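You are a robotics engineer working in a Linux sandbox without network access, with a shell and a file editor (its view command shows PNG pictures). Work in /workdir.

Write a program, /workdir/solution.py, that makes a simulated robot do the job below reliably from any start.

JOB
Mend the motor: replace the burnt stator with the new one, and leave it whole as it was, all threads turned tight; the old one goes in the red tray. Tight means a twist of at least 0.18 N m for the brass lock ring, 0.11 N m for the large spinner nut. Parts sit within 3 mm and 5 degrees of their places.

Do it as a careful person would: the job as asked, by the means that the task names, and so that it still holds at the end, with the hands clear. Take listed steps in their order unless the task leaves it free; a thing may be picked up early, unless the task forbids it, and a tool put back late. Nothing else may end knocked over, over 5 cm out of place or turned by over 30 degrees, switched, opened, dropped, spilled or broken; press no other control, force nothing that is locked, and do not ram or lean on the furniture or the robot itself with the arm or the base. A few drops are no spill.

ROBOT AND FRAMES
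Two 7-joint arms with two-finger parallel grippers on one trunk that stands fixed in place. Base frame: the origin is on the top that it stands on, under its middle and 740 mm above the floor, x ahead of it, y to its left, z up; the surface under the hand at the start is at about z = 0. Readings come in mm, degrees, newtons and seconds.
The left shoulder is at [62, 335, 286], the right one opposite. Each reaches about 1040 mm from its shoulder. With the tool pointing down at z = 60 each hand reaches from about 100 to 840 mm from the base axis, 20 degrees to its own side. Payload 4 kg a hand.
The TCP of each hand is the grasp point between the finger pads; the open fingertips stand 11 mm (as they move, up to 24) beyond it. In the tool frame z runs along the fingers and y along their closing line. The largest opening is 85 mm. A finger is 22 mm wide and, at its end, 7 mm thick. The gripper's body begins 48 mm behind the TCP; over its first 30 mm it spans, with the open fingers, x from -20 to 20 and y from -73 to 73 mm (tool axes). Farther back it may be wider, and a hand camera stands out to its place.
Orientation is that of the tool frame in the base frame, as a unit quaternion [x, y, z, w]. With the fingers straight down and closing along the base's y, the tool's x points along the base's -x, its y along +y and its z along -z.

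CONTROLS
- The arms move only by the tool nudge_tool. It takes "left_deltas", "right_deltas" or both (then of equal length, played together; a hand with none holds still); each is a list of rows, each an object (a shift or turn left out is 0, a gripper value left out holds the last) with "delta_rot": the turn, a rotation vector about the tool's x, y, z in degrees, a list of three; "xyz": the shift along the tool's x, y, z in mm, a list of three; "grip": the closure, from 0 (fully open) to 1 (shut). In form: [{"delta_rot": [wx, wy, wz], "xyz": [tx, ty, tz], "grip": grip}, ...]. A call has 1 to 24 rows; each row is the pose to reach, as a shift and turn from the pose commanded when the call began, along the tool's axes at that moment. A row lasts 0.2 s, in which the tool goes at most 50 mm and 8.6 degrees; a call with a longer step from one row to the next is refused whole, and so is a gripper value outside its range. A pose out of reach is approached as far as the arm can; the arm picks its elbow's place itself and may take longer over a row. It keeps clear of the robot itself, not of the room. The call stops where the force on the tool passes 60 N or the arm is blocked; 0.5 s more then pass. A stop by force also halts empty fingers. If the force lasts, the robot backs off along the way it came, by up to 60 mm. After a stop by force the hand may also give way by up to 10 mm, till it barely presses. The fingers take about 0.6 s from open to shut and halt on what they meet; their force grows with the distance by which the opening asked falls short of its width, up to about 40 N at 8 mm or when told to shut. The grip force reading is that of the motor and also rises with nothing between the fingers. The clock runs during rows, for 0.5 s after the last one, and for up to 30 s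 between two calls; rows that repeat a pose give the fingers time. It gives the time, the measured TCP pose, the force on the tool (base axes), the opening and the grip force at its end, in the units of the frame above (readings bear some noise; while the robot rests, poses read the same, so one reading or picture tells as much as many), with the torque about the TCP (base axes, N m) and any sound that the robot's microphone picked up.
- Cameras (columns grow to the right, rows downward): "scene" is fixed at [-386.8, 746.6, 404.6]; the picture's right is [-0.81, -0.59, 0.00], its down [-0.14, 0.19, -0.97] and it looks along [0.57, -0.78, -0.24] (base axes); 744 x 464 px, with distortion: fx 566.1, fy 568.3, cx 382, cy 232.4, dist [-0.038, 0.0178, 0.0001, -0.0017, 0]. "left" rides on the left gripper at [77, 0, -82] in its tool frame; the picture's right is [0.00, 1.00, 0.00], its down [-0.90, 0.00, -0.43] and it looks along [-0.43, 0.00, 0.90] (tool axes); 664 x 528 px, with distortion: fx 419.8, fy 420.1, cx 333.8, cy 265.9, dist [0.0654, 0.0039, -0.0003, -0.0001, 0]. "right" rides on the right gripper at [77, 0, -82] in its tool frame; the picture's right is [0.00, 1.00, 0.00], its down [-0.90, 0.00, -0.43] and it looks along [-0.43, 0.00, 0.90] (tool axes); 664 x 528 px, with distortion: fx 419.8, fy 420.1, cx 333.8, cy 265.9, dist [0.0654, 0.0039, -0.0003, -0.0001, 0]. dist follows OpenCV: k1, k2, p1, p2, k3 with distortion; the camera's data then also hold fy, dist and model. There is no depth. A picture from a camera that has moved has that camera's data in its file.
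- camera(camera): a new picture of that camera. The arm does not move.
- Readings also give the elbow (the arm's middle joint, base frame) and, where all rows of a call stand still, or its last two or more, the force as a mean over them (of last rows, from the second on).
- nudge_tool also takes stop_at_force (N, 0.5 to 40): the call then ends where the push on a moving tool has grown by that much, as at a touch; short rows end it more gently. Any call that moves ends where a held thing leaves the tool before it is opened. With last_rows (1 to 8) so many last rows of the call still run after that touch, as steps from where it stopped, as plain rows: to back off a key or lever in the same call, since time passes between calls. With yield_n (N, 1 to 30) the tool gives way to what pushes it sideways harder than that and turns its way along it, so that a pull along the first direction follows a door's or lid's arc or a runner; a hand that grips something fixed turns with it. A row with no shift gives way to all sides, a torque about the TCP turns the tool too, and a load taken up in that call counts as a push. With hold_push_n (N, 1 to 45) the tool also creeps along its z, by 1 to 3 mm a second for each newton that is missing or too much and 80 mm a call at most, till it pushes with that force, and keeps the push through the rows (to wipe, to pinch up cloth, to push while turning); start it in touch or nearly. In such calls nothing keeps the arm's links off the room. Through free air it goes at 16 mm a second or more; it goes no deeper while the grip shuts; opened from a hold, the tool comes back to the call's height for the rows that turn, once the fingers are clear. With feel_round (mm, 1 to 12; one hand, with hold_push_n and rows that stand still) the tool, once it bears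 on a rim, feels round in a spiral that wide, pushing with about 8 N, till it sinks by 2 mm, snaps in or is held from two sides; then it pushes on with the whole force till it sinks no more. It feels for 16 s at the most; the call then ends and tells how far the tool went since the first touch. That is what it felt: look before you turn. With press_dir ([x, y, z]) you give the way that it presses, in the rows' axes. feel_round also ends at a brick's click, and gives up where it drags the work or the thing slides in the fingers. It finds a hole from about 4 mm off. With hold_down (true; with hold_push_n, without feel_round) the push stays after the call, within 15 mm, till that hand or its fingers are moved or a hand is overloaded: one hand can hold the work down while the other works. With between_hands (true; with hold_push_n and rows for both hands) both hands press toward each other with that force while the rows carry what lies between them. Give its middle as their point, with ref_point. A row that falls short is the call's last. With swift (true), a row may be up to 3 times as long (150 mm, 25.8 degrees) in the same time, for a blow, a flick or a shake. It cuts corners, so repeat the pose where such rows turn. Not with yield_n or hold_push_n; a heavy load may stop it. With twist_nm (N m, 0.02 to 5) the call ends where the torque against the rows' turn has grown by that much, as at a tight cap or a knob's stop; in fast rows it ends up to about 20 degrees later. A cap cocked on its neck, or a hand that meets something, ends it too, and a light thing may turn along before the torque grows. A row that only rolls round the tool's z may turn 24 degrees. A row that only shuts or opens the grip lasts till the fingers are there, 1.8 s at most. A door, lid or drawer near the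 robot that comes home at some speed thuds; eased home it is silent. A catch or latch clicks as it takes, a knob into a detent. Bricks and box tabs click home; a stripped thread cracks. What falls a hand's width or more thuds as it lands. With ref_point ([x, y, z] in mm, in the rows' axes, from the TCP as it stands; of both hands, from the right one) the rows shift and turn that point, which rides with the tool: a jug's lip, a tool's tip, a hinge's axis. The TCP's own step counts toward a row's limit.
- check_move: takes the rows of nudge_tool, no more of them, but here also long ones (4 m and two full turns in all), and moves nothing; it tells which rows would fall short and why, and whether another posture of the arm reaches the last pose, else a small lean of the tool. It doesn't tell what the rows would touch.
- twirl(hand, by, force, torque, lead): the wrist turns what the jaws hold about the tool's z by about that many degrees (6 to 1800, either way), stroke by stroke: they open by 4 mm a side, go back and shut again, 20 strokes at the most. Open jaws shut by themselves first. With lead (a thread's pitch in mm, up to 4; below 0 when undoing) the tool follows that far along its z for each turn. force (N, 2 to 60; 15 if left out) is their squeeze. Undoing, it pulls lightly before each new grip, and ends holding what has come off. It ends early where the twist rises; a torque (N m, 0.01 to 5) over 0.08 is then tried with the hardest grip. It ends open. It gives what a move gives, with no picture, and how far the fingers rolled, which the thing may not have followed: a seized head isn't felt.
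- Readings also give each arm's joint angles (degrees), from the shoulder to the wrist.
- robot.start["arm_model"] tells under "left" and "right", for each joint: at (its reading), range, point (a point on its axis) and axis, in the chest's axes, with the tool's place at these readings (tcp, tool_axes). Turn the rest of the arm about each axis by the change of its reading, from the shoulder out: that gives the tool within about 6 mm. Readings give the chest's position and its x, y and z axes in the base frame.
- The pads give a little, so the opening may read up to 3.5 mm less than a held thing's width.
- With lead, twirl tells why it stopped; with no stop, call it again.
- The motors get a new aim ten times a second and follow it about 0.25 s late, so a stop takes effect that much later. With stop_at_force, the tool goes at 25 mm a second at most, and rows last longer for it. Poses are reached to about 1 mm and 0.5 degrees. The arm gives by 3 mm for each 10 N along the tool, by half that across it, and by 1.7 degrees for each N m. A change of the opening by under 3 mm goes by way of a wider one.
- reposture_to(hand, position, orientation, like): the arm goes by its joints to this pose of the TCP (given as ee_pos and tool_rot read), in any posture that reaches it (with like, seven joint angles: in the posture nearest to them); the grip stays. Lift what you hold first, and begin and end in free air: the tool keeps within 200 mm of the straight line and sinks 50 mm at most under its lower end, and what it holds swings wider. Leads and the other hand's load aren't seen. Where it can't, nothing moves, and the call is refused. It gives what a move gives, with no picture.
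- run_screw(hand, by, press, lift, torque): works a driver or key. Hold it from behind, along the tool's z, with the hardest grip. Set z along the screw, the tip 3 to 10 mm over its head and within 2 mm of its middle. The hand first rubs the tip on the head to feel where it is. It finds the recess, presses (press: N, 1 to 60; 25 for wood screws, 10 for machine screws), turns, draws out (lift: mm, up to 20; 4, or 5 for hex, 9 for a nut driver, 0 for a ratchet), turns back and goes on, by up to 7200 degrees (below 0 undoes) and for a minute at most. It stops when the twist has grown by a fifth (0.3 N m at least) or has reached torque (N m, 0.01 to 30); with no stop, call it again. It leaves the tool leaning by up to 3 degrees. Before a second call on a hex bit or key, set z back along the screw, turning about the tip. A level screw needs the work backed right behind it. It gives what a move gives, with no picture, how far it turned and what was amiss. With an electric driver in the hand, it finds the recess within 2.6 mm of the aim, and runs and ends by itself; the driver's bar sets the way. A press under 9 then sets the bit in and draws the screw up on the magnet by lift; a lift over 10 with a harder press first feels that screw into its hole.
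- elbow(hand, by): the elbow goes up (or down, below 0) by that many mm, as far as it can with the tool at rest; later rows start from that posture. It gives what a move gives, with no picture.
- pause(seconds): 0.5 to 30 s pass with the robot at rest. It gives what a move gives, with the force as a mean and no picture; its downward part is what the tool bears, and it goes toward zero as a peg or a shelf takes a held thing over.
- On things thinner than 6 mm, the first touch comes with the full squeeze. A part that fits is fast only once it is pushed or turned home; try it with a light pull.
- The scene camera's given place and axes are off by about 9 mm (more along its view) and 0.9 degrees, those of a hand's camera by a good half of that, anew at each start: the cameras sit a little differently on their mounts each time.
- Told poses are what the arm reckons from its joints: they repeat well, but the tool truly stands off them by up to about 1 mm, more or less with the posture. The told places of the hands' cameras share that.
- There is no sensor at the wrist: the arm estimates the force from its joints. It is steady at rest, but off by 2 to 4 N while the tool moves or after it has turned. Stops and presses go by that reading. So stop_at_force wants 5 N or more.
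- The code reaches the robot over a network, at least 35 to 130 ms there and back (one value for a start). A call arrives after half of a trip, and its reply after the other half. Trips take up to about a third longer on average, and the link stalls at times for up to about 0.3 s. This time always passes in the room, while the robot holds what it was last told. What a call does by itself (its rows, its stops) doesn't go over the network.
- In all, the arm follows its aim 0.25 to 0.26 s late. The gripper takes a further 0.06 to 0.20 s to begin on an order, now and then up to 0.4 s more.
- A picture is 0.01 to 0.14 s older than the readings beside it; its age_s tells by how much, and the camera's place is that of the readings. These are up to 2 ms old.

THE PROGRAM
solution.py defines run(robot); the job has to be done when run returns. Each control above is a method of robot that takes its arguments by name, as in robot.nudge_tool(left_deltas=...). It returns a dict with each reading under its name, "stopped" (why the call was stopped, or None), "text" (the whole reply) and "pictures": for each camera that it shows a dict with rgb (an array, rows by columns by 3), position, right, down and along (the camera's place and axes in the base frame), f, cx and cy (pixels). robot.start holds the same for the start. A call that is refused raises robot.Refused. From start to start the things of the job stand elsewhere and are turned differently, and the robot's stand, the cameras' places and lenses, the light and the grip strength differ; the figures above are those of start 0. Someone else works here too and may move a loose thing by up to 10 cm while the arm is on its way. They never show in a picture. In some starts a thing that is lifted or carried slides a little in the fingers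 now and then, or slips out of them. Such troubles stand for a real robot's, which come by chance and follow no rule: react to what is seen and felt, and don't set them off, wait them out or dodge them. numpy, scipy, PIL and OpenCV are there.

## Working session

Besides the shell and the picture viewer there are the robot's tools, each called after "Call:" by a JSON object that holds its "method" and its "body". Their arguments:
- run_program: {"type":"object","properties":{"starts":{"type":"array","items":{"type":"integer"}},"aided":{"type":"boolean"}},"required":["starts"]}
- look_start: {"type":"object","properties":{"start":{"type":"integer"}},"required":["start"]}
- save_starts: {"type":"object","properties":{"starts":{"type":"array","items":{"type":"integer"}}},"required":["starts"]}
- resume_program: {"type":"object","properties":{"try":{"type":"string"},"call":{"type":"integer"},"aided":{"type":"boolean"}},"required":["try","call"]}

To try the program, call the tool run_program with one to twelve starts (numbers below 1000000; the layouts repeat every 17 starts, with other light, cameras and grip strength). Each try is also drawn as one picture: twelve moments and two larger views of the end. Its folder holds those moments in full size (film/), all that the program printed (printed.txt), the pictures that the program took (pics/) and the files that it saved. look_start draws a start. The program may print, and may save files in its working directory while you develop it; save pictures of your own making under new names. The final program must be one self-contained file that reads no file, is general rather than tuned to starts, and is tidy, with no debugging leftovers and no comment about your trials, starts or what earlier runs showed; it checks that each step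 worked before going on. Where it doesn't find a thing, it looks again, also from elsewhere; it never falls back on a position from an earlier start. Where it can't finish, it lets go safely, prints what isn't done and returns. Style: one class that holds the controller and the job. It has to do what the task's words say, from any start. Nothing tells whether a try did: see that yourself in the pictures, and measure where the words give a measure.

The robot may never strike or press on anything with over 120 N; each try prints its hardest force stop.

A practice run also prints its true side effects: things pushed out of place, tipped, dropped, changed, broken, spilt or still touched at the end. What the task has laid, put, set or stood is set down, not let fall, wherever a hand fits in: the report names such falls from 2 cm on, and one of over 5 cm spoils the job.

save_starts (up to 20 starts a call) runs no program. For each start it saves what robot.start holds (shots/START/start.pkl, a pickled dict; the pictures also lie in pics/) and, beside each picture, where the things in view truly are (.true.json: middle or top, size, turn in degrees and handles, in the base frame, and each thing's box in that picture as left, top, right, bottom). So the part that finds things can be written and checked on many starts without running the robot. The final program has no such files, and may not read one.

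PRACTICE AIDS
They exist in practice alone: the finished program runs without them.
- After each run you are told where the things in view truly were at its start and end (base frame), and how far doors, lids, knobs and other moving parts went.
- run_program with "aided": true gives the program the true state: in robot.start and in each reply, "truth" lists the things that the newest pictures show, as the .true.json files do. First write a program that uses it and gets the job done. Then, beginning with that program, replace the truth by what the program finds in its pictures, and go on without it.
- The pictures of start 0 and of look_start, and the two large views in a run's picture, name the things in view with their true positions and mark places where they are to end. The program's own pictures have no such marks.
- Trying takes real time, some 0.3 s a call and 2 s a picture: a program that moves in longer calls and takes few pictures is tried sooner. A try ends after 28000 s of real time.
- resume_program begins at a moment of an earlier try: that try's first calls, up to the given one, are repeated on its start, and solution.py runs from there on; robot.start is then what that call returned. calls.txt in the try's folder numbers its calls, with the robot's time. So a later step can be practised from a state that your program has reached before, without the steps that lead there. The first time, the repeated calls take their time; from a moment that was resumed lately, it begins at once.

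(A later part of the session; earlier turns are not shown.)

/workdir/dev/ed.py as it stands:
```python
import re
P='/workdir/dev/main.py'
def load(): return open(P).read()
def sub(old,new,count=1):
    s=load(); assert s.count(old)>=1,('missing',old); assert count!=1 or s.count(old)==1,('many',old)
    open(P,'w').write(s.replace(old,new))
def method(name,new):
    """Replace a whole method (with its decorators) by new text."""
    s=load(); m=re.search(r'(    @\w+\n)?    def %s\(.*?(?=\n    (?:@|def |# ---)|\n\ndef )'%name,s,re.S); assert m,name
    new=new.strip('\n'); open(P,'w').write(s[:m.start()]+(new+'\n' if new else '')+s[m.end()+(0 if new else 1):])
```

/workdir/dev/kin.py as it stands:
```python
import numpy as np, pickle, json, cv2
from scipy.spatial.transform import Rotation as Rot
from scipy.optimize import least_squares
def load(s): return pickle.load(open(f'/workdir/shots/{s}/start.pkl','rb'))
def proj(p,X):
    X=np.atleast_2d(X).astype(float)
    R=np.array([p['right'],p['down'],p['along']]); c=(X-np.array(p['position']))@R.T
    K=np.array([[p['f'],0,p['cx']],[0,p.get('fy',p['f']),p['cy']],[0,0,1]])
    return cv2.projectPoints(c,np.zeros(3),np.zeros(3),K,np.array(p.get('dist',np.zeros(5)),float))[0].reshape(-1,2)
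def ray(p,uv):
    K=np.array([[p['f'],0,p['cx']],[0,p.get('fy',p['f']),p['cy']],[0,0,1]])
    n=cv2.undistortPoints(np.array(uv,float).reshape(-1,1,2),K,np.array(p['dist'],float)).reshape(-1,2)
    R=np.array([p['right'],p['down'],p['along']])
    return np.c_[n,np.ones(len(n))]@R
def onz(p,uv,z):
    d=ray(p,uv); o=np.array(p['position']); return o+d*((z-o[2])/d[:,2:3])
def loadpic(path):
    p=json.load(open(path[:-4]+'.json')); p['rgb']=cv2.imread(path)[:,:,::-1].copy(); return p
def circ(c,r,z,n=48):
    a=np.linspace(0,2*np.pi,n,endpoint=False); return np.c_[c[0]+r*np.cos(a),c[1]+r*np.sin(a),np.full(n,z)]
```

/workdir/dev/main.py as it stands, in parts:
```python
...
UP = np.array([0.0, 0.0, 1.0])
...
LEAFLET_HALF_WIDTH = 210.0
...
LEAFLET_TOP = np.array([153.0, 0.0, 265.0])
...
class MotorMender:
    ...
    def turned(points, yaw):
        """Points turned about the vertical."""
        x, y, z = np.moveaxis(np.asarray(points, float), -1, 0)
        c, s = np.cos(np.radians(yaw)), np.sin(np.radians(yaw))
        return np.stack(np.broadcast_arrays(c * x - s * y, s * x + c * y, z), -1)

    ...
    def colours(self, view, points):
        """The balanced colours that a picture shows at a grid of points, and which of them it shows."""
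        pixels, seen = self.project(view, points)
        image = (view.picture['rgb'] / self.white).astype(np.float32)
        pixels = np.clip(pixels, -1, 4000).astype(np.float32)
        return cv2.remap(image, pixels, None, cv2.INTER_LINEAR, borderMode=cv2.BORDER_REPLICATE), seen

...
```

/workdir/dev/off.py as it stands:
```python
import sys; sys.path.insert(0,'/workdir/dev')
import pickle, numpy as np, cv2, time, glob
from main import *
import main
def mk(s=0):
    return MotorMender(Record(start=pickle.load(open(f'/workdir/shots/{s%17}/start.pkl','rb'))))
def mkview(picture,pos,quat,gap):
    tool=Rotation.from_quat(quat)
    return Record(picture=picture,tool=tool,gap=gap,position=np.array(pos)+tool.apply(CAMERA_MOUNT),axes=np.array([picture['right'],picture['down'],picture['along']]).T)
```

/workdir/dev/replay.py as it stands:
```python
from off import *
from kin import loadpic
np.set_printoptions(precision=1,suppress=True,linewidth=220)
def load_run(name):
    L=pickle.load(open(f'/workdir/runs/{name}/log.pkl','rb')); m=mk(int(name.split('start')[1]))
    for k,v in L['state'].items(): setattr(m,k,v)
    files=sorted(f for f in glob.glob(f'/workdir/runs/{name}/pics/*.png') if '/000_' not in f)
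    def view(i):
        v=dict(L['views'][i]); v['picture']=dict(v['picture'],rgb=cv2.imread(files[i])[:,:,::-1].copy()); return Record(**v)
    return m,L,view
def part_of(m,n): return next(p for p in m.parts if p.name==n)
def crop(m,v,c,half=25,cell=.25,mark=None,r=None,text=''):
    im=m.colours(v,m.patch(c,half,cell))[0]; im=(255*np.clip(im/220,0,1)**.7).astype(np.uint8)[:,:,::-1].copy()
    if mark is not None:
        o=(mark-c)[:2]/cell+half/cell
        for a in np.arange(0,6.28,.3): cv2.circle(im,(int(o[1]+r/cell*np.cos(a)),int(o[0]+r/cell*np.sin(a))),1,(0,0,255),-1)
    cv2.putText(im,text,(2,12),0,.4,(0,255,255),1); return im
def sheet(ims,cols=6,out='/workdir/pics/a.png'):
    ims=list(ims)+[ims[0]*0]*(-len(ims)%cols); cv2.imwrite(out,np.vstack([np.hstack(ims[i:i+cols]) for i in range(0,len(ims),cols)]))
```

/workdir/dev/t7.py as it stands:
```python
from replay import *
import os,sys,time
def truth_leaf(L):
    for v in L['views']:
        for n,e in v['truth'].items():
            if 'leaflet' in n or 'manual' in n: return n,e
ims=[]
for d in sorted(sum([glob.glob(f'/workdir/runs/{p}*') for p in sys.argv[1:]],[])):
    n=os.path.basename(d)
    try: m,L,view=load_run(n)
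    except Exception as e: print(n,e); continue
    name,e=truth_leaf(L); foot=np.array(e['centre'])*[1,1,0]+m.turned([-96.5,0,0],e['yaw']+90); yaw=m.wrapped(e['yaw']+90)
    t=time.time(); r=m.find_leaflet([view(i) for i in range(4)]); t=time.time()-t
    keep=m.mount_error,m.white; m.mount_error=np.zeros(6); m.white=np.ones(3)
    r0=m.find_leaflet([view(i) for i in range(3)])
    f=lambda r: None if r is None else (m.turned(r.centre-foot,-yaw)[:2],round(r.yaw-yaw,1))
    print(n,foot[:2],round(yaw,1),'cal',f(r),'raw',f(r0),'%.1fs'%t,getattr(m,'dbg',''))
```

View /workdir/pics/a.png

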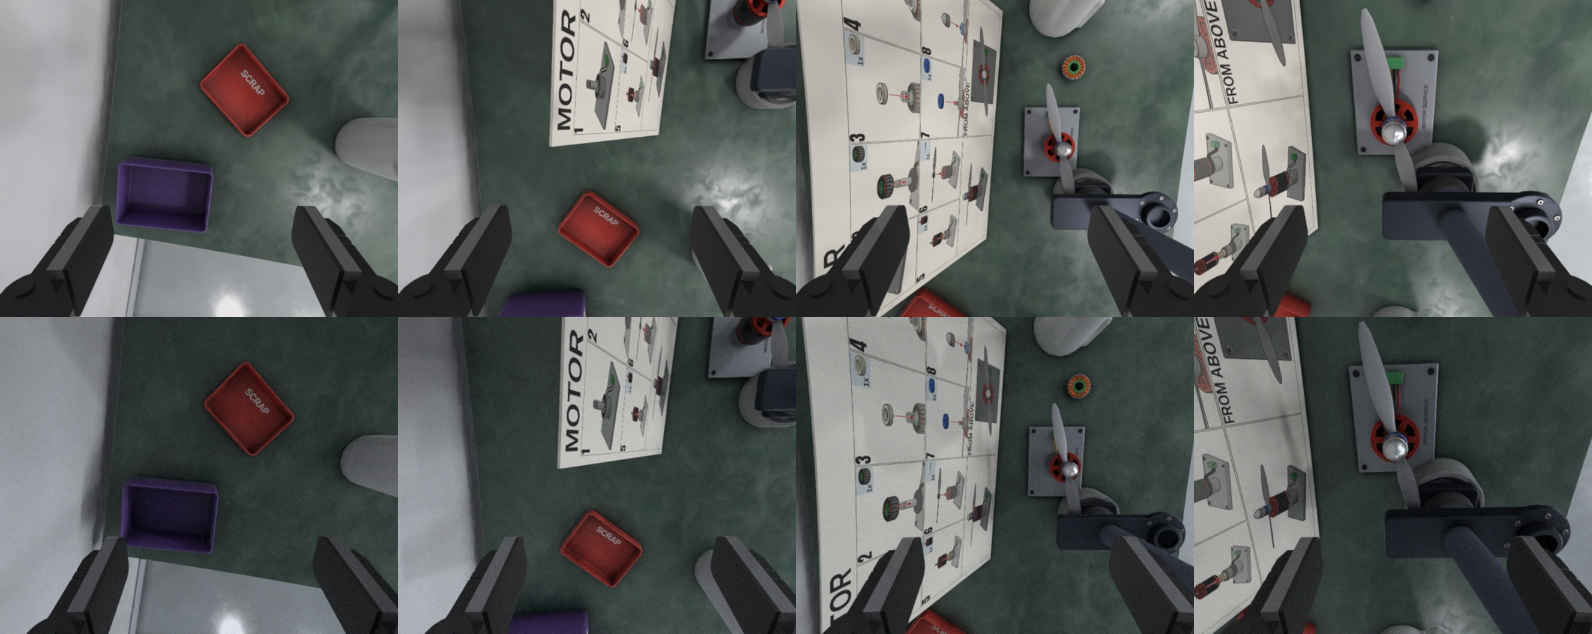

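```bash
cd /workdir/dev && export OMP_NUM_THREADS=1 && cat > /tmp/e.py <<'E'
import sys; sys.path.insert(0,'/workdir/dev')
from ed import *
method('find_leaflet','''
    def find_leaflet(self, views):
        """The middle of the leaflet's foot and the way it leans, from its bright outline."""
        across, slope = np.array([0.0, 1.0, 0.0]), LEAFLET_TOP / np.linalg.norm(LEAFLET_TOP)
        edges = [(across * wide, slope) for wide in np.linspace(-190, 190, 10)]
        edges += [(across * side * LEAFLET_HALF_WIDTH + slope * high, -across * side)
                  for side, high in product((-1, 1), np.linspace(20, 200, 5))]
        edges += [(across * side * LEAFLET_HALF_WIDTH + [deep, 0, 0], -across * side)
                  for side, deep in product((-1, 1), np.linspace(30, 170, 3))]
        outline, inward = np.array(edges).transpose(1, 0, 2)
        best = np.array([[330.0, 0.0, 0.0]])
        for step, counts, keep in ((16, (13, 25, 9), 60), (5.3, (2, 2, 2), 20), (1.5, (2, 2, 2), 1)):
            axes = [np.arange(-count, count + 1) * step * scale for count, scale in zip(counts, (1, 1, 0.3))]
            guesses = (best[:, None] + np.array(list(product(*axes)))).reshape(-1, 3)
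            total = 0
            for view in views:
                (inner, seen_in), (outer, seen_out) = (
                    self.colours(view, guesses[:, None] * (1 - UP) + self.turned(outline + inward * shift, guesses[:, 2:]))
                    for shift in (0.8 * step + 2, -0.8 * step - 2))
                contrast = np.log((inner.min(2) + 12) / (outer.min(2) + 12))
                total = total + np.clip(contrast, -0.7, 0.7) * (seen_in & seen_out)
            foot, sides = total[:, :10].sum(1), total[:, 10:].sum(1)
            order = np.argsort(-np.maximum(foot, 0) * sides)[:keep]
            best = guesses[order]
        self.dbg=(round(foot[order[0]],1),round(sides[order[0]],1))
        return Record(centre=best[0] * (1 - UP), yaw=best[0, 2]) if min(foot[order], sides[order]) > 2 else None
''')
E
python3 /tmp/e.py; sed -i "s/t=time.time()-t/t=time.time()-t; d1=getattr(m,'dbg','')/; s/getattr(m,'dbg',''))$/*d1,*getattr(m,'dbg',''))/; s/round(r.yaw-yaw,1))/float(round(r.yaw-yaw,1)))/" t7.py; python3 t7.py 021 022
```

```text
021_start1 [ 230.5 -166. ] 0.0 cal (array([0.5, 0.7]), 0.4) raw (array([-4.1,  0.7]), 0.4) 1.6s 13.3 7.7 8.6 7.8
021_start11 [256.7  37.8] 17.0 cal (array([-0.6,  2.8]), -0.5) raw (array([-3.2,  4.6]), 0.6) 1.6s 17.5 12.7 7.3 12.1
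021_start13 [ 167.7 -114.3] -4.0 cal (array([-1.6,  0.7]), 0.1) raw (array([-11.3,   8.4]), 0.1) 1.6s 12.6 8.9 10.3 9.0
021_start14 [ 338.6 -178.1] 3.0 cal (array([ 0.4, -3.4]), 0.9) raw (array([ 0.2, -4.9]), 0.6) 1.4s 11.9 5.5 8.4 5.5
021_start16 [194.9  55.6] 5.0 cal (array([-0.5, -0.6]), 0.2) raw (array([ 0.3, -0.7]), 0.7) 1.6s 18.2 13.5 10.7 13.4
021_start9 [259.   24.1] -6.0 cal (array([-0. ,  1.1]), -0.4) raw (array([5.2, 3.1]), 0.0) 1.6s 19.2 13.1 10.9 9.1
022_start17 [ 286.4 -122.4] 8.0 cal (array([-0.3,  2.8]), 0.0) raw (array([-0.4,  2.1]), -0.0) 1.8s 13.8 6.4 9.6 6.2
022_start19 [334.9 -86.6] -5.0 cal (array([0.4, 1.3]), -0.5) raw (array([ 4.4, -2.1]), -0.7) 1.4s 14.7 5.5 9.1 4.5
022_start20 [326.2 -24.8] 7.0 cal (array([0. , 0.4]), 0.1) raw (array([-0.4, -1.9]), -0.2) 1.5s 15.9 10.6 12.5 10.6
022_start21 [ 347.  -124.1] 6.0 cal (array([1.6, 2.8]), -0.0) raw (array([-0.5,  5.3]), -0.8) 1.8s 11.2 4.9 6.7 4.9
022_start22 [ 312.4 -196.6] -8.0 cal (array([1.5, 0.9]), -0.5) raw (array([10.1,  4.5]), 0.5) 1.6s 10.5 6.4 7.7 4.9
022_start23 [310.7 -75.2] 17.0 cal (array([-0.3,  0.7]), -0.3) raw (array([1.1, 0.3]), -0.5) 1.7s 14.5 10.6 8.1 9.8
022_start24 [274.   24.1] -6.0 cal (array([0.3, 0.4]), 0.0) raw (array([-4.9, -1.8]), 0.1) 1.6s 18.9 13.1 15.0 9.7
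022_start25 [300.6 -24.9] -3.0 cal (array([1.1, 0.6]), 0.3) raw (array([-4.4,  4.9]), -0.6) 1.4s 18.1 10.8 9.3 10.6
022_start27 [ 268.9 -219.6] -5.0 cal (array([-1.1, -3. ]), 0.7) raw (array([7.9, 0.1]), 0.2) 1.8s 10.5 7.4 7.7 4.9
022_start29 [353.2  11.2] 7.0 cal (array([0.5, 0.8]), 0.5) raw (array([3.5, 0.4]), 0.1) 1.5s 15.7 10.9 12.6 11.1
022_start30 [ 166.7 -114.3] -4.0 cal (array([-0.6,  0.7]), -0.1) raw (array([-3.6,  0.5]), -0.3) 1.6s 13.3 8.3 10.3 8.8
022_start32 [314.2 -75.8] 7.0 cal (array([0.1, 2.7]), -0.6) raw (array([0.1, 2.7]), -0.6) 1.6s 14.7 8.9 11.2 7.9
```

```bash
cd /workdir/dev && export OMP_NUM_THREADS=1 && cat > /tmp/e.py <<'E'
import sys; sys.path.insert(0,'/workdir/dev')
from ed import *
sub("        self.dbg=(round(foot[order[0]],1),round(sides[order[0]],1))\n","")
sub("min(foot[order], sides[order]) > 2 else","min(foot[order], sides[order]) > 2.5 else")
E
python3 /tmp/e.py; python3 t6.py 021 022; cat > /tmp/a.py <<'E'
import sys,os; sys.path.insert(0,'/workdir/dev')
from replay import *
ims=[]
for d in sorted(glob.glob('/workdir/runs/02[12]_*')):
    n=os.path.basename(d); m,L,view=load_run(n)
    for i,name,foot,reach,r,t,held in L['spots']:
        if reach==3 and name=='collar': ims.append(crop(m,view(i),foot+UP*6,half=32,cell=.3,text=n))
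sheet(ims,6)
E
python3 /tmp/a.py
```

```text
021_start1 13 ('burnt stator', 'held') err 1.8 round 0.37 col 0.74 other 0.20
021_start13 7 ('rotor', 'held') err 2.0 round 0.35 col 0.65 other 0.26
021_start13 11 ('collar', 'held') err 1.9 round 0.28 col 0.42 other 0.25
021_start13 24 ('collar', 'held') err 2.4 round 0.48 col 0.61 other 0.43
021_start13 27 ('collar', 'held') err 2.0 round 0.68 col 0.77 other 0.43
021_start13 32 ('collar', 'held') err 1.8 round 0.51 col 0.57 other 0.32
021_start13 35 ('collar', 'held') err 2.3 round 0.65 col 0.89 other 0.56
021_start13 36 ('collar', 'held') err 2.7 round 0.39 col 0.63 other 0.43
021_start13 39 ('collar', 'held') err 2.0 round 0.72 col 0.84 other 0.50
021_start13 40 ('collar', 'held') err 2.1 round 0.49 col 0.65 other 0.36
021_start14 18 ('new stator', 'held') err 1.9 round 0.66 col 0.92 other 0.42
021_start9 11 ('collar', 'held') err 3.5 round 0.28 col 0.45 other 0.29
022_start21 23 ('collar', 'post') err 99.0 round 0.61 col 0.19 other 0.46
022_start22 11 ('collar', 'held') err 3.7 round 0.22 col 0.37 other 0.27
022_start25 11 ('collar', 'held') err 5.3 round 0.34 col 0.42 other 0.37
022_start27 11 ('collar', 'held') err 4.5 round 0.32 col 0.43 other 0.33
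022_start27 23 ('collar', 'post') err 1.9 round 0.66 col 0.80 other 0.45
022_start27 24 ('lock ring', 'loose') err 1.9 round 0.87 col 1.00 other 0.68
022_start27 25 ('lock ring', 'loose') err 99.0 round 0.29 col 0.89 other 0.06
022_start29 27 ('collar', 'held') err 1.9 round 0.56 col 0.48 other 0.40
022_start30 7 ('rotor', 'held') err 1.8 round 0.42 col 0.63 other 0.30
022_start30 11 ('collar', 'held') err 6.3 round 0.31 col 0.45 other 0.39
('burnt stator', 'held') 20 err [1.01 1.81] round [0.32 0.38] col [0.7  0.75] other 0.35 margin 0.11
('burnt stator', 'loose') 21 err [0.64 1.73] round [0.65 0.71] col [0.91 0.98] other 0.47 margin 0.25
('burnt stator', 'post') 1 err [1.69 1.69] round [0.56 0.56] col [0.86 0.86] other 0.43 margin 0.13
('collar', 'held') 64 err [1.25 6.35] round [0.22 0.52] col [0.33 0.59] other 0.56 margin -0.08
('collar', 'loose') 54 err [0.64 1.52] round [0.84 0.88] col [0.86 0.99] other 0.58 margin 0.29
('collar', 'post') 15 err [ 0.85 99.  ] round [0.59 0.64] col [0.19 0.76] other 0.47 margin 0.15
('lock ring', 'held') 46 err [0.65 1.7 ] round [0.62 0.77] col [0.93 1.  ] other 0.48 margin 0.25
('lock ring', 'loose') 37 err [ 0.6 99. ] round [0.29 0.88] col [0.89 1.  ] other 0.68 margin 0.19
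('lock ring', 'post') 14 err [0.42 1.21] round [0.76 0.79] col [1. 1.] other 0.57 margin 0.23
('new stator', 'held') 34 err [0.69 1.91] round [0.64 0.7 ] col [0.9  0.97] other 0.42 margin 0.24
('new stator', 'loose') 35 err [0.82 1.6 ] round [0.6 0.7] col [0.91 0.95] other 0.49 margin 0.12
('new stator', 'post') 17 err [0.7  1.47] round [0.4  0.45] col [0.8  0.86] other 0.38 margin 0.06
('rotor', 'held') 47 err [0.69 1.97] round [0.35 0.41] col [0.57 0.63] other 0.3 margin 0.1
('rotor', 'loose') 34 err [0.59 1.25] round [0.44 0.53] col [0.66 0.68] other 0.35 margin 0.1
('rotor', 'post') 14 err [0.53 1.4 ] round [0.44 0.55] col [0.66 0.68] other 0.35 margin 0.15
absent collar 17 false 0 [0.46 0.27]
absent lock ring 15 false 0 [0.5 0. ]
absent rotor 14 false 0 [0.21 0.  ]
```

View /workdir/pics/a.png

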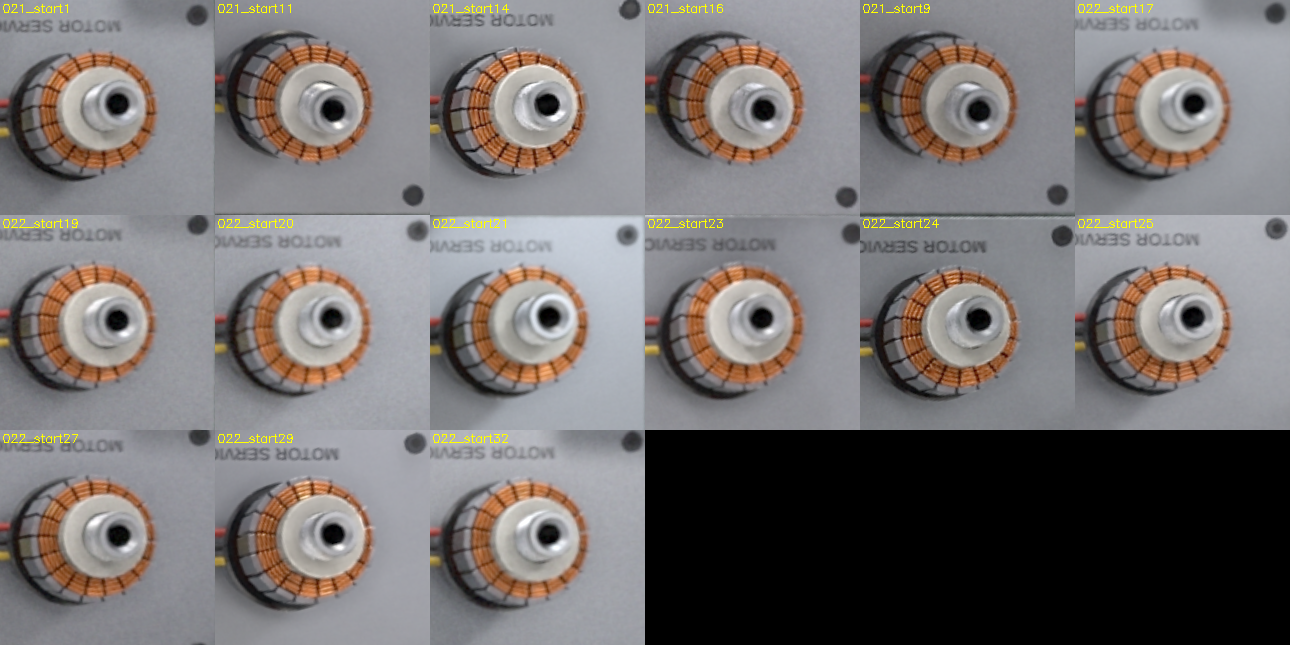

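```bash
cd /workdir/dev && cat cover.py && echo ---- && cat sim.py && grep -n -A60 'transfer collar put_on_post\|transfer collar f' ../runs/022_start22/log.txt | tail -75 | cut -c1-190
```

```text
from sim import *
def job(s):
    f=Fake(pickle.load(open(f'/workdir/shots/{s}/start.pkl','rb'))); m=Sim(f); f.m=m; L=m.L=layout(s)
    m.motor=Record(centre=L['long propeller'][0],yaw=0); m.tray=Record(centre=L['red tray'][0],yaw=L['red tray'][1])
    m.leaflet=Record(centre=L['leaflet'][0]+m.turned([-96.5,0,0],L['leaflet'][1]+90),yaw=L['leaflet'][1]+90)
    m.note_mounted(m.fresh); maps=m.relief(); p=m.collar; p.foot=np.zeros(3)
    sets=[('left',(0,),14),('left',(-10,-20,-30,10,20),14),('left',(0,-10,-20,-30,-40,-50,10,20,30,40),8),('right',(0,-10,-20,-30,-40,10,20,30),8)]
    base=[m.grasp_poses(p,np.arange(-150,151,10),t) for _,t,_ in sets]; bodies=[m.hand_points(25+g) for _,_,g in sets]
    X=np.arange(-100,451,10); Y=np.arange(-400,451,10); im=np.zeros((len(X),len(Y),3),np.uint8)
    for i,x in enumerate(X):
        for j,y in enumerate(Y):
            foot=m.grounded(np.array([x,y,0.])); c=((foot[:2]-MAP_CORNER)/2).astype(int)
            if maps[3][c[0],c[1]]>foot[2]+.1 and not (maps[3][c[0],c[1]]>100 and abs(y)<40 and x<100 and np.hypot(x,y)>62): im[i,j]=90; continue
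            im[i,j]=(0,0,255)
            for k,(h,_,_) in enumerate(sets):
                m.hand=h; b=m.bearing(foot); P=base[k].copy(); P[:,:3]=m.turned(P[:,:3],b)+foot; P[:,3]+=b
                P=P[m.reachable(P)]
                if len(P) and (m.lowest(P,bodies[k],maps,0)<=P[:,2]).any(): im[i,j]=[(0,120,0),(0,200,0),(0,230,230),(255,120,0)][k]; break
    return cv2.resize(im[::-1,::-1],None,fx=5,fy=5,interpolation=cv2.INTER_NEAREST)
if __name__=='__main__':
    m=mk(0); m.collar.foot=np.zeros(3)
    for t in (-30,0,30):
        P=m.grasp_poses(m.collar,[0],[t])[0]; np.set_printoptions(precision=1); print(P,m.frame(P).apply([[11,0,23.8],[-11,0,23.8]])+P[:3])
    from multiprocessing import Pool
    with Pool(2) as P: ims=P.map(job,[0,3,6,13,14,16])
    cv2.imwrite('/workdir/pics/a.png',np.vstack([np.hstack(ims[:3]),np.hstack(ims[3:])]))
----
"""Offline planning simulation with perfect perception."""
from off import *
import json
np.set_printoptions(precision=0,suppress=True,linewidth=220)
def layout(s):
    T={}
    for f in glob.glob(f'/workdir/shots/{s}/pics/*.true.json'):
        t=json.load(open(f))
        for e in (t['things'] if isinstance(t,dict) else t): T[e['name']]=e
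    L={n:(np.array(T[n]['centre'],float)*(1-UP),T[n]['yaw']) for n in ('leaflet','red tray','new stator','long propeller') if n in T}
    for n,v in EXTRA.get(s,{}).items(): L.setdefault(n,(np.array([v[0],v[1],0.]),v[2]))
    return L
EXTRA={0:{'new stator':(19,-188,0)},5:{'red tray':(400,200,160)},10:{'new stator':(156,-244,0)},13:{'red tray':(294,279,143)},14:{'red tray':(409,228,148)},15:{'new stator':(41,-183,0),'red tray':(362,287,138)}}
class Fake:
    class Refused(Exception): pass
    def __init__(s,start): s.start=dict(start); s.r=s.start; s.n=0; s.track=[]
    def put(s,h,p,R):
        s.r=dict(s.r); s.r[h+'_ee_pos']=list(p); s.r[h+'_tool_rot']=list(R.as_quat()); s.r['stopped']=None; s.r['text']=''
        s.r[h+'_elbow']=list(s.m.shoulders[h]+[0,0,400]); return s.r
    def reposture_to(s,hand,position,orientation,like): return s.put(hand,position,Rotation.from_quat(orientation))
    def twirl(s,**k): return dict(s.r,stopped='torque asked')
    def nudge_tool(s,**k):
        h='left' if 'left_deltas' in k else 'right'; s.n+=1
        R=Rotation.from_quat(s.r[h+'_tool_rot']); p=np.array(s.r[h+'_ee_pos'])
        for row in k[h+'_deltas']:
            q=p+R.apply(row['xyz']); s.track.append((*q,s.m.held is not None))
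        r=s.put(h,q,R*Rotation.from_rotvec(row['delta_rot'],degrees=True))
        g=85*(1-row['grip'])
        r[h+'_finger_gap']=g if g>0 else s.last-15
        if g>0: s.last=g
        r['text']='heard: snap'
        return r
class Sim(MotorMender):
    def look(s): return Record(position=s.at[:3])
    def spot(s,view,part,foot,reach): return np.array(foot)
    def propeller_yaw(s,view): return s.rotor.yaw
    def twist_held(s,p,t): return .3
    def tighten_ring(s): s.reach_to_post(s.ring,s.stroke_range()[1]); s.move(s.at+RAISE*85)
    def tray_stands(s,*a): return True
    def check_work(s): pass
    def survey(s):
        L=s.L; s.reposture('right', (150, -650, 400, -100, 0)); s.reposture('left', (350, 280, 400, -80, 0))
        for p in SURVEY: s.look_from(p)
        s.motor=Record(centre=L['long propeller'][0],yaw=0); s.tray=Record(centre=L['red tray'][0],yaw=L['red tray'][1])
        s.leaflet=Record(centre=L['leaflet'][0]+s.turned([-96.5,0,0],L['leaflet'][1]+90),yaw=L['leaflet'][1]+90)
        for part in (s.burnt,s.collar,s.ring,s.rotor): s.note_mounted(part)
        s.rotor.yaw=s.first_yaw=-75.; s.fresh.foot=L['new stator'][0]
        s.bare=(s.cells[...,0]>s.motor.centre[0]-235)&(s.cells[...,0]<s.motor.centre[0]+470)&(s.cells[...,1]>-420)
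        for turn, height in ((0, 240), (-70, 170), (10, 160), (100, 170)): s.look_down(s.motor.centre, height, s.bearing(s.motor.centre) + turn)
        s.robot.track=[]
    def let_go(s,foot):
        n=s.held.name; super().let_go(foot); s.puts.append((n[:4],foot[:2]))
        if n=='collar' and s.snap is None: s.snap=s.relief()[0]
    def best_pose(s,poses,body,purpose,skip=(),**k):
        p=super().best_pose(poses,body,purpose,skip,**k); sl=s.slack(p[None],body,skip)[0]
        if sl<8 or abs(p[4])>1: s.notes.append(f'{purpose}:{sl:.0f}'+(f' tilt {p[4]:.0f}' if abs(p[4])>1 else ''))
        return p
def simulate(arg):
    s,seed=arg
    import io,contextlib
    f=Fake(pickle.load(open(f'/workdir/shots/{s}/start.pkl','rb'))); m=Sim(f); f.m=m; m.L=layout(s); m.puts=[]; m.snap=None; m.notes=[]
    m.random=np.random.default_rng(seed)
    if seed:
        g=np.random.default_rng(seed*100+s)
        for n,sd in (('long propeller',.7),('leaflet',3),('red tray',3),('new stator',1)): m.L[n]=(m.L[n][0]+np.r_[g.normal(size=2)*sd,0],m.L[n][1])
    t=time.process_time(); o=io.StringIO()
    with contextlib.redirect_stdout(o): m.run()
    tr=np.array(f.track); held=tr[:,3]>0
    h=m.snap if m.snap is not None else m.relief()[0]
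    im=np.dstack([np.clip(h,0,255),m.bare*60,(h>0)*150]).astype(np.uint8).copy()
    px=((tr[:,:2]-MAP_CORNER)/MAP_CELL).astype(int)
    for a,b,k in zip(px[:-1],px[1:],held[1:]): cv2.line(im,(int(a[1]),int(a[0])),(int(b[1]),int(b[0])),(0,255,255) if k else (200,200,200),1)
    im=im[50:400,25:525][::-1,::-1].copy(); cv2.putText(im,str(s),(5,25),0,.9,(255,255,255),2)
    line=f"{s} {o.getvalue().splitlines()[-1][:70]} cpu {time.process_time()-t:.0f} n {f.n} zmax {tr[held,2].max() if held.any() else 0:.0f} "+' '.join(f'{n}{p}' for n,p in m.puts[:3])+' '+'; '.join(m.notes)
    return line,im
if __name__=='__main__':
    from multiprocessing import Pool
    cv2.setNumThreads(0)
    seed=int(sys.argv[1]) if len(sys.argv)>1 else 0
    with Pool(2) as P: R=P.map(simulate,[(s,seed) for s in range(17)])
    for l,_ in R: print(l)
    ims=[cv2.resize(i,None,fx=.64,fy=.64,interpolation=cv2.INTER_AREA) for _,i in R]; ims+=[ims[0]*0]*3
    cv2.imwrite('/workdir/pics/a.png',np.vstack([np.hstack(ims[i:i+4]) for i in range(0,20,4)]))
167-> best_pose   
168-< best_pose [ 416.2  266.    27.8 -106.9   -0.1]
169-104 nudge l 8  t 207.6 [222.5, -10.4, 87.6] az -84.0 F [-1.0, -1.1, -2.0] Tz 0.04 gap 38.9 gf 35.2 q [60, 29, -6, 117, 5, 35, 15]
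170-105 nudge l 15  t 211.4 [353.8, 176.5, 67.3] az -99.7 F [-1.3, -1.1, -0.3] Tz 0.02 gap 0.0 gf 28.9 q [18, 28, -12, 126, 12, 27, 60] stopped in row 15 (left hand): the held thing left the
171-< put_in_tray False
172-> search burnt stator 
173-106 nudge l 5  t 213.0 [353.2, 176.5, 150.4] az -99.7 F [-1.1, -0.6, 0.0] Tz -0.05 gap 0.0 gf 28.9 q [14, 17, -17, 120, 7, 43, 65]
174-107 nudge l 1  t 214.3 [353.2, 176.5, 150.2] az -99.7 F [-1.3, -0.4, 0.0] Tz -0.04 gap 85.1 gf 0.0 q [14, 17, -17, 120, 7, 43, 65]
175-> best_pose   
176-< best_pose [353.8 176.5 200.  -27.6   0. ]
177-108 nudge l 12  t 217.9 [354.0, 176.3, 200.7] az -27.5 F [-0.5, -0.8, -1.5] Tz -0.06 gap 85.1 gf 0.0 q [24, 11, -4, 116, 1, 53, -1]
178-109 camera pic 14
179-   SPOT burnt stator pic 14 exp [422.2 140.9   0. ] reach 252 d [-106.3  -18.2] true ([316.0, 123.0, 9.0], 0.0, 'tilt', 0, 'yaw', -111.0)
180-   SPOT burnt stator pic 14 exp [315.9 122.7   0. ] reach 10 d [-0.5 -0.1] true ([316.0, 123.0, 9.0], 0.0, 'tilt', 0, 'yaw', -111.0)
181-> pick_loose burnt stator
182-> best_pose    
183-< best_pose [315.4 122.7  24.4 -39.1   0. ]
184-110 nudge l 1  t 219.8 [353.9, 176.3, 200.4] az -27.5 F [-0.5, -0.9, -1.2] Tz -0.02 gap 54.4 gf 0.0 q [24, 11, -4, 116, 1, 53, -1]
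185-111 nudge l 6  t 221.8 [315.3, 122.8, 109.3] az -39.2 F [-1.0, -1.6, -2.3] Tz -0.16 gap 54.4 gf 0.1 q [33, 22, -8, 124, 5, 35, -5]
186-112 camera pic 15
187-   SPOT burnt stator pic 15 exp [315.4 122.7  -0. ] reach 14 d [ 0.2 -0.2] true ([316.0, 123.0, 9.0], 0.0, 'tilt', 0, 'yaw', -111.0)
188-113 nudge l 6  t 223.9 [315.5, 122.9, 44.9] az -39.0 F [1.5, 1.5, -1.3] Tz -0.03 gap 54.4 gf 0.0 q [35, 31, -5, 128, 8, 21, -8]
189-114 nudge l 10 {'stop_at_force': 12} t 226.5 [315.9, 122.6, 23.8] az -39.2 F [-2.3, -0.8, -0.2] Tz 0.07 gap 54.4 gf 0.0 q [36, 34, -4, 129, 8, 17, -8]
190-115 nudge l 1  t 228.2 [315.7, 122.4, 23.9] az -39.2 F [-3.3, -1.4, -0.1] Tz 0.03 gap 39.2 gf 35.4 q [36, 34, -4, 129, 8, 17, -8]
--
254:> transfer collar f
255-> pick_loose collar
256-> best_pose    
257-< best_pose [165.2  25.7  24.8 -70.9   0. ]
258-153 nudge l 1  t 285.7 [159.4, -99.5, 145.8] az -77.1 F [-0.4, 2.5, -2.2] Tz 0.2 gap 39.2 gf 0.1 q [64, 30, -19, 101, 12, 51, -10]
259-154 nudge l 6  t 287.7 [165.1, 26.4, 109.8] az -71.2 F [-0.2, 2.9, 1.4] Tz -0.02 gap 39.2 gf 0.1 q [57, 22, -17, 126, 11, 34, -11]
260-155 camera pic 23
261-   SPOT collar pic 23 exp [165.2  25.7   0. ] reach 14 d [0.2 0.1] true ([166.0, 26.0, 3.0], 0.0, 'tilt', 0, 'yaw', -61.0)
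262-156 nudge l 6  t 289.7 [165.0, 26.5, 34.5] az -70.8 F [0.1, 3.4, 0.9] Tz 0.0 gap 39.2 gf 0.0 q [63, 33, -10, 130, 18, 19, -17]
263-157 nudge l 6 {'stop_at_force': 12} t 291.5 [165.1, 25.8, 24.7] az -70.8 F [-1.1, 0.6, -0.3] Tz 0.15 gap 39.2 gf 0.0 q [64, 34, -9, 130, 18, 17, -18]
264-158 nudge l 1  t 292.7 [165.1, 25.8, 24.7] az -70.8 F [-1.1, 0.5, -0.6] Tz 0.14 gap 0.0 gf 28.1 q [64, 34, -9, 130, 18, 17, -18]
265-159 nudge l 1  t 293.9 [165.1, 25.9, 24.6] az -70.8 F [-0.9, 0.6, -0.5] Tz 0.13 gap 38.9 gf 0.1 q [64, 34, -9, 130, 18, 17, -18]
266-160 nudge l 12  t 296.9 [165.1, 25.9, 109.6] az -70.8 F [2.1, -0.5, -0.9] Tz -0.01 gap 38.9 gf 0.0 q [57, 22, -18, 125, 11, 34, -12]
267-< pick_loose False
268-> pick_loose collar
269-> best_pose    
270-< best_pose [165.3  25.8  24.8 -70.9   0. ]
271-161 nudge l 2  t 298.1 [165.1, 26.0, 109.4] az -70.8 F [1.9, -0.5, -1.0] Tz -0.01 gap 38.9 gf 0.1 q [57, 22, -18, 125, 11, 34, -12]
272-162 camera pic 24
273-   SPOT collar pic 24 exp [165.3  25.8   0. ] reach 14 d None true ([77.0, 62.0, 3.0], 0.0, 'tilt', 0, 'yaw', -58.0)
274-> search collar 
275-163 nudge l 3  t 299.4 [165.2, 25.9, 150.4] az -70.8 F [-1.1, -0.7, -1.3] Tz -0.04 gap 38.9 gf 0.1 q [55, 16, -20, 122, 8, 43, -9]
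276-164 nudge l 1  t 300.6 [165.2, 25.9, 150.3] az -70.8 F [-0.9, -0.7, -1.5] Tz -0.06 gap 85.1 gf 0.0 q [55, 16, -20, 122, 8, 43, -9]
277-> best_pose   
278-< best_pose [165.3  25.8 200.  -70.9   0. ]
279-165 nudge l 3  t 302.1 [164.4, 25.8, 200.0] az -70.8 F [0.7, -1.2, -0.6] Tz -0.06 gap 85.1 gf 0.0 q [53, 11, -21, 117, 5, 53, -6]
280-166 camera pic 25
281-   SPOT collar pic 25 exp [189.7 -46.7   0. ] reach 252 d [-112.6  108.3] true ([77.0, 62.0, 3.0], 0.0, 'tilt', 0, 'yaw', -58.0)
282-   SPOT collar pic 25 exp [77.1 61.6  0. ] reach 10 d [-0. -0.] true ([77.0, 62.0, 3.0], 0.0, 'tilt', 0, 'yaw', -58.0)
283-> best_pose    
284-< best_pose [ 88.7  64.4  27.1  13.6 -30. ]
285-167 nudge l 1  t 303.8 [164.5, 25.8, 199.7] az -70.8 F [0.7, -1.4, -0.5] Tz -0.03 gap 38.9 gf 0.1 q [53, 11, -21, 117, 5, 53, -6]
286-168 nudge l 14  t 307.5 [89.6, 65.1, 111.8] az 13.6 F [-2.5, -1.8, -2.0] Tz 0.07 gap 38.9 gf 0.1 q [40, 25, -15, 133, -35, 40, -38]
287-169 camera pic 26
288-   SPOT collar pic 26 exp [77.1 61.6  0. ] reach 14 d [0.2 0.1] true ([77.0, 62.0, 3.0], 0.0, 'tilt', 0, 'yaw', -58.0)
289-170 nudge l 6  t 309.4 [88.9, 64.8, 37.1] az 13.5 F [0.2, -1.8, -2.1] Tz -0.08 gap 38.9 gf 0.1 q [38, 40, -19, 136, -41, 23, -27]
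290-171 nudge l 6 {'stop_at_force': 12} t 311.2 [88.8, 64.8, 27.5] az 13.5 F [0.5, -0.2, 0.2] Tz -0.1 gap 38.9 gf 0.1 q [37, 42, -20, 136, -42, 21, -25]
291-172 nudge l 1  t 312.4 [90.7, 65.6, 31.3] az 13.5 F [0.3, -3.3, 1.6] Tz -0.15 gap 0.0 gf 28.8 q [37, 41, -20, 136, -42, 22, -25]
292-173 nudge l 1  t 314.5 [89.9, 65.6, 29.4] az 13.5 F [-1.4, 0.7, 1.0] Tz 0.09 gap 38.9 gf 0.1 q [37, 42, -20, 136, -42, 22, -25]
293-174 nudge l 12  t 317.5 [88.8, 64.8, 111.9] az 13.5 F [2.2, 0.0, 1.8] Tz -0.07 gap 38.9 gf 0.0 q [40, 25, -15, 133, -35, 40, -38]
294-< pick_loose False
295-> pick_loose collar
296-> best_pose    
297-< best_pose [ 85.2  63.7  27.2  13.7 -20. ]
298-175 nudge l 3  t 319.0 [84.6, 64.1, 112.4] az 13.5 F [0.1, 1.3, 0.1] Tz 0.05 gap 38.9 gf 0.0 q [52, 19, -12, 135, -29, 34, -52]
299-176 camera pic 27
300-   SPOT collar pic 27 exp [77.3 61.7  0. ] reach 14 d [ -3.  -11.1] true ([75.0, 51.0, 3.0], 0.0, 'tilt', 0, 'yaw', -41.0)
301-> best_pose    
302-> withdraw
303-177 nudge l 7  t 321.4 [84.2, 63.6, 259.8] az 13.6 F [0.3, 0.1, 0.9] Tz -0.07 gap 38.9 gf 0.1 q [52, 0, -10, 120, -21, 67, -66]
```

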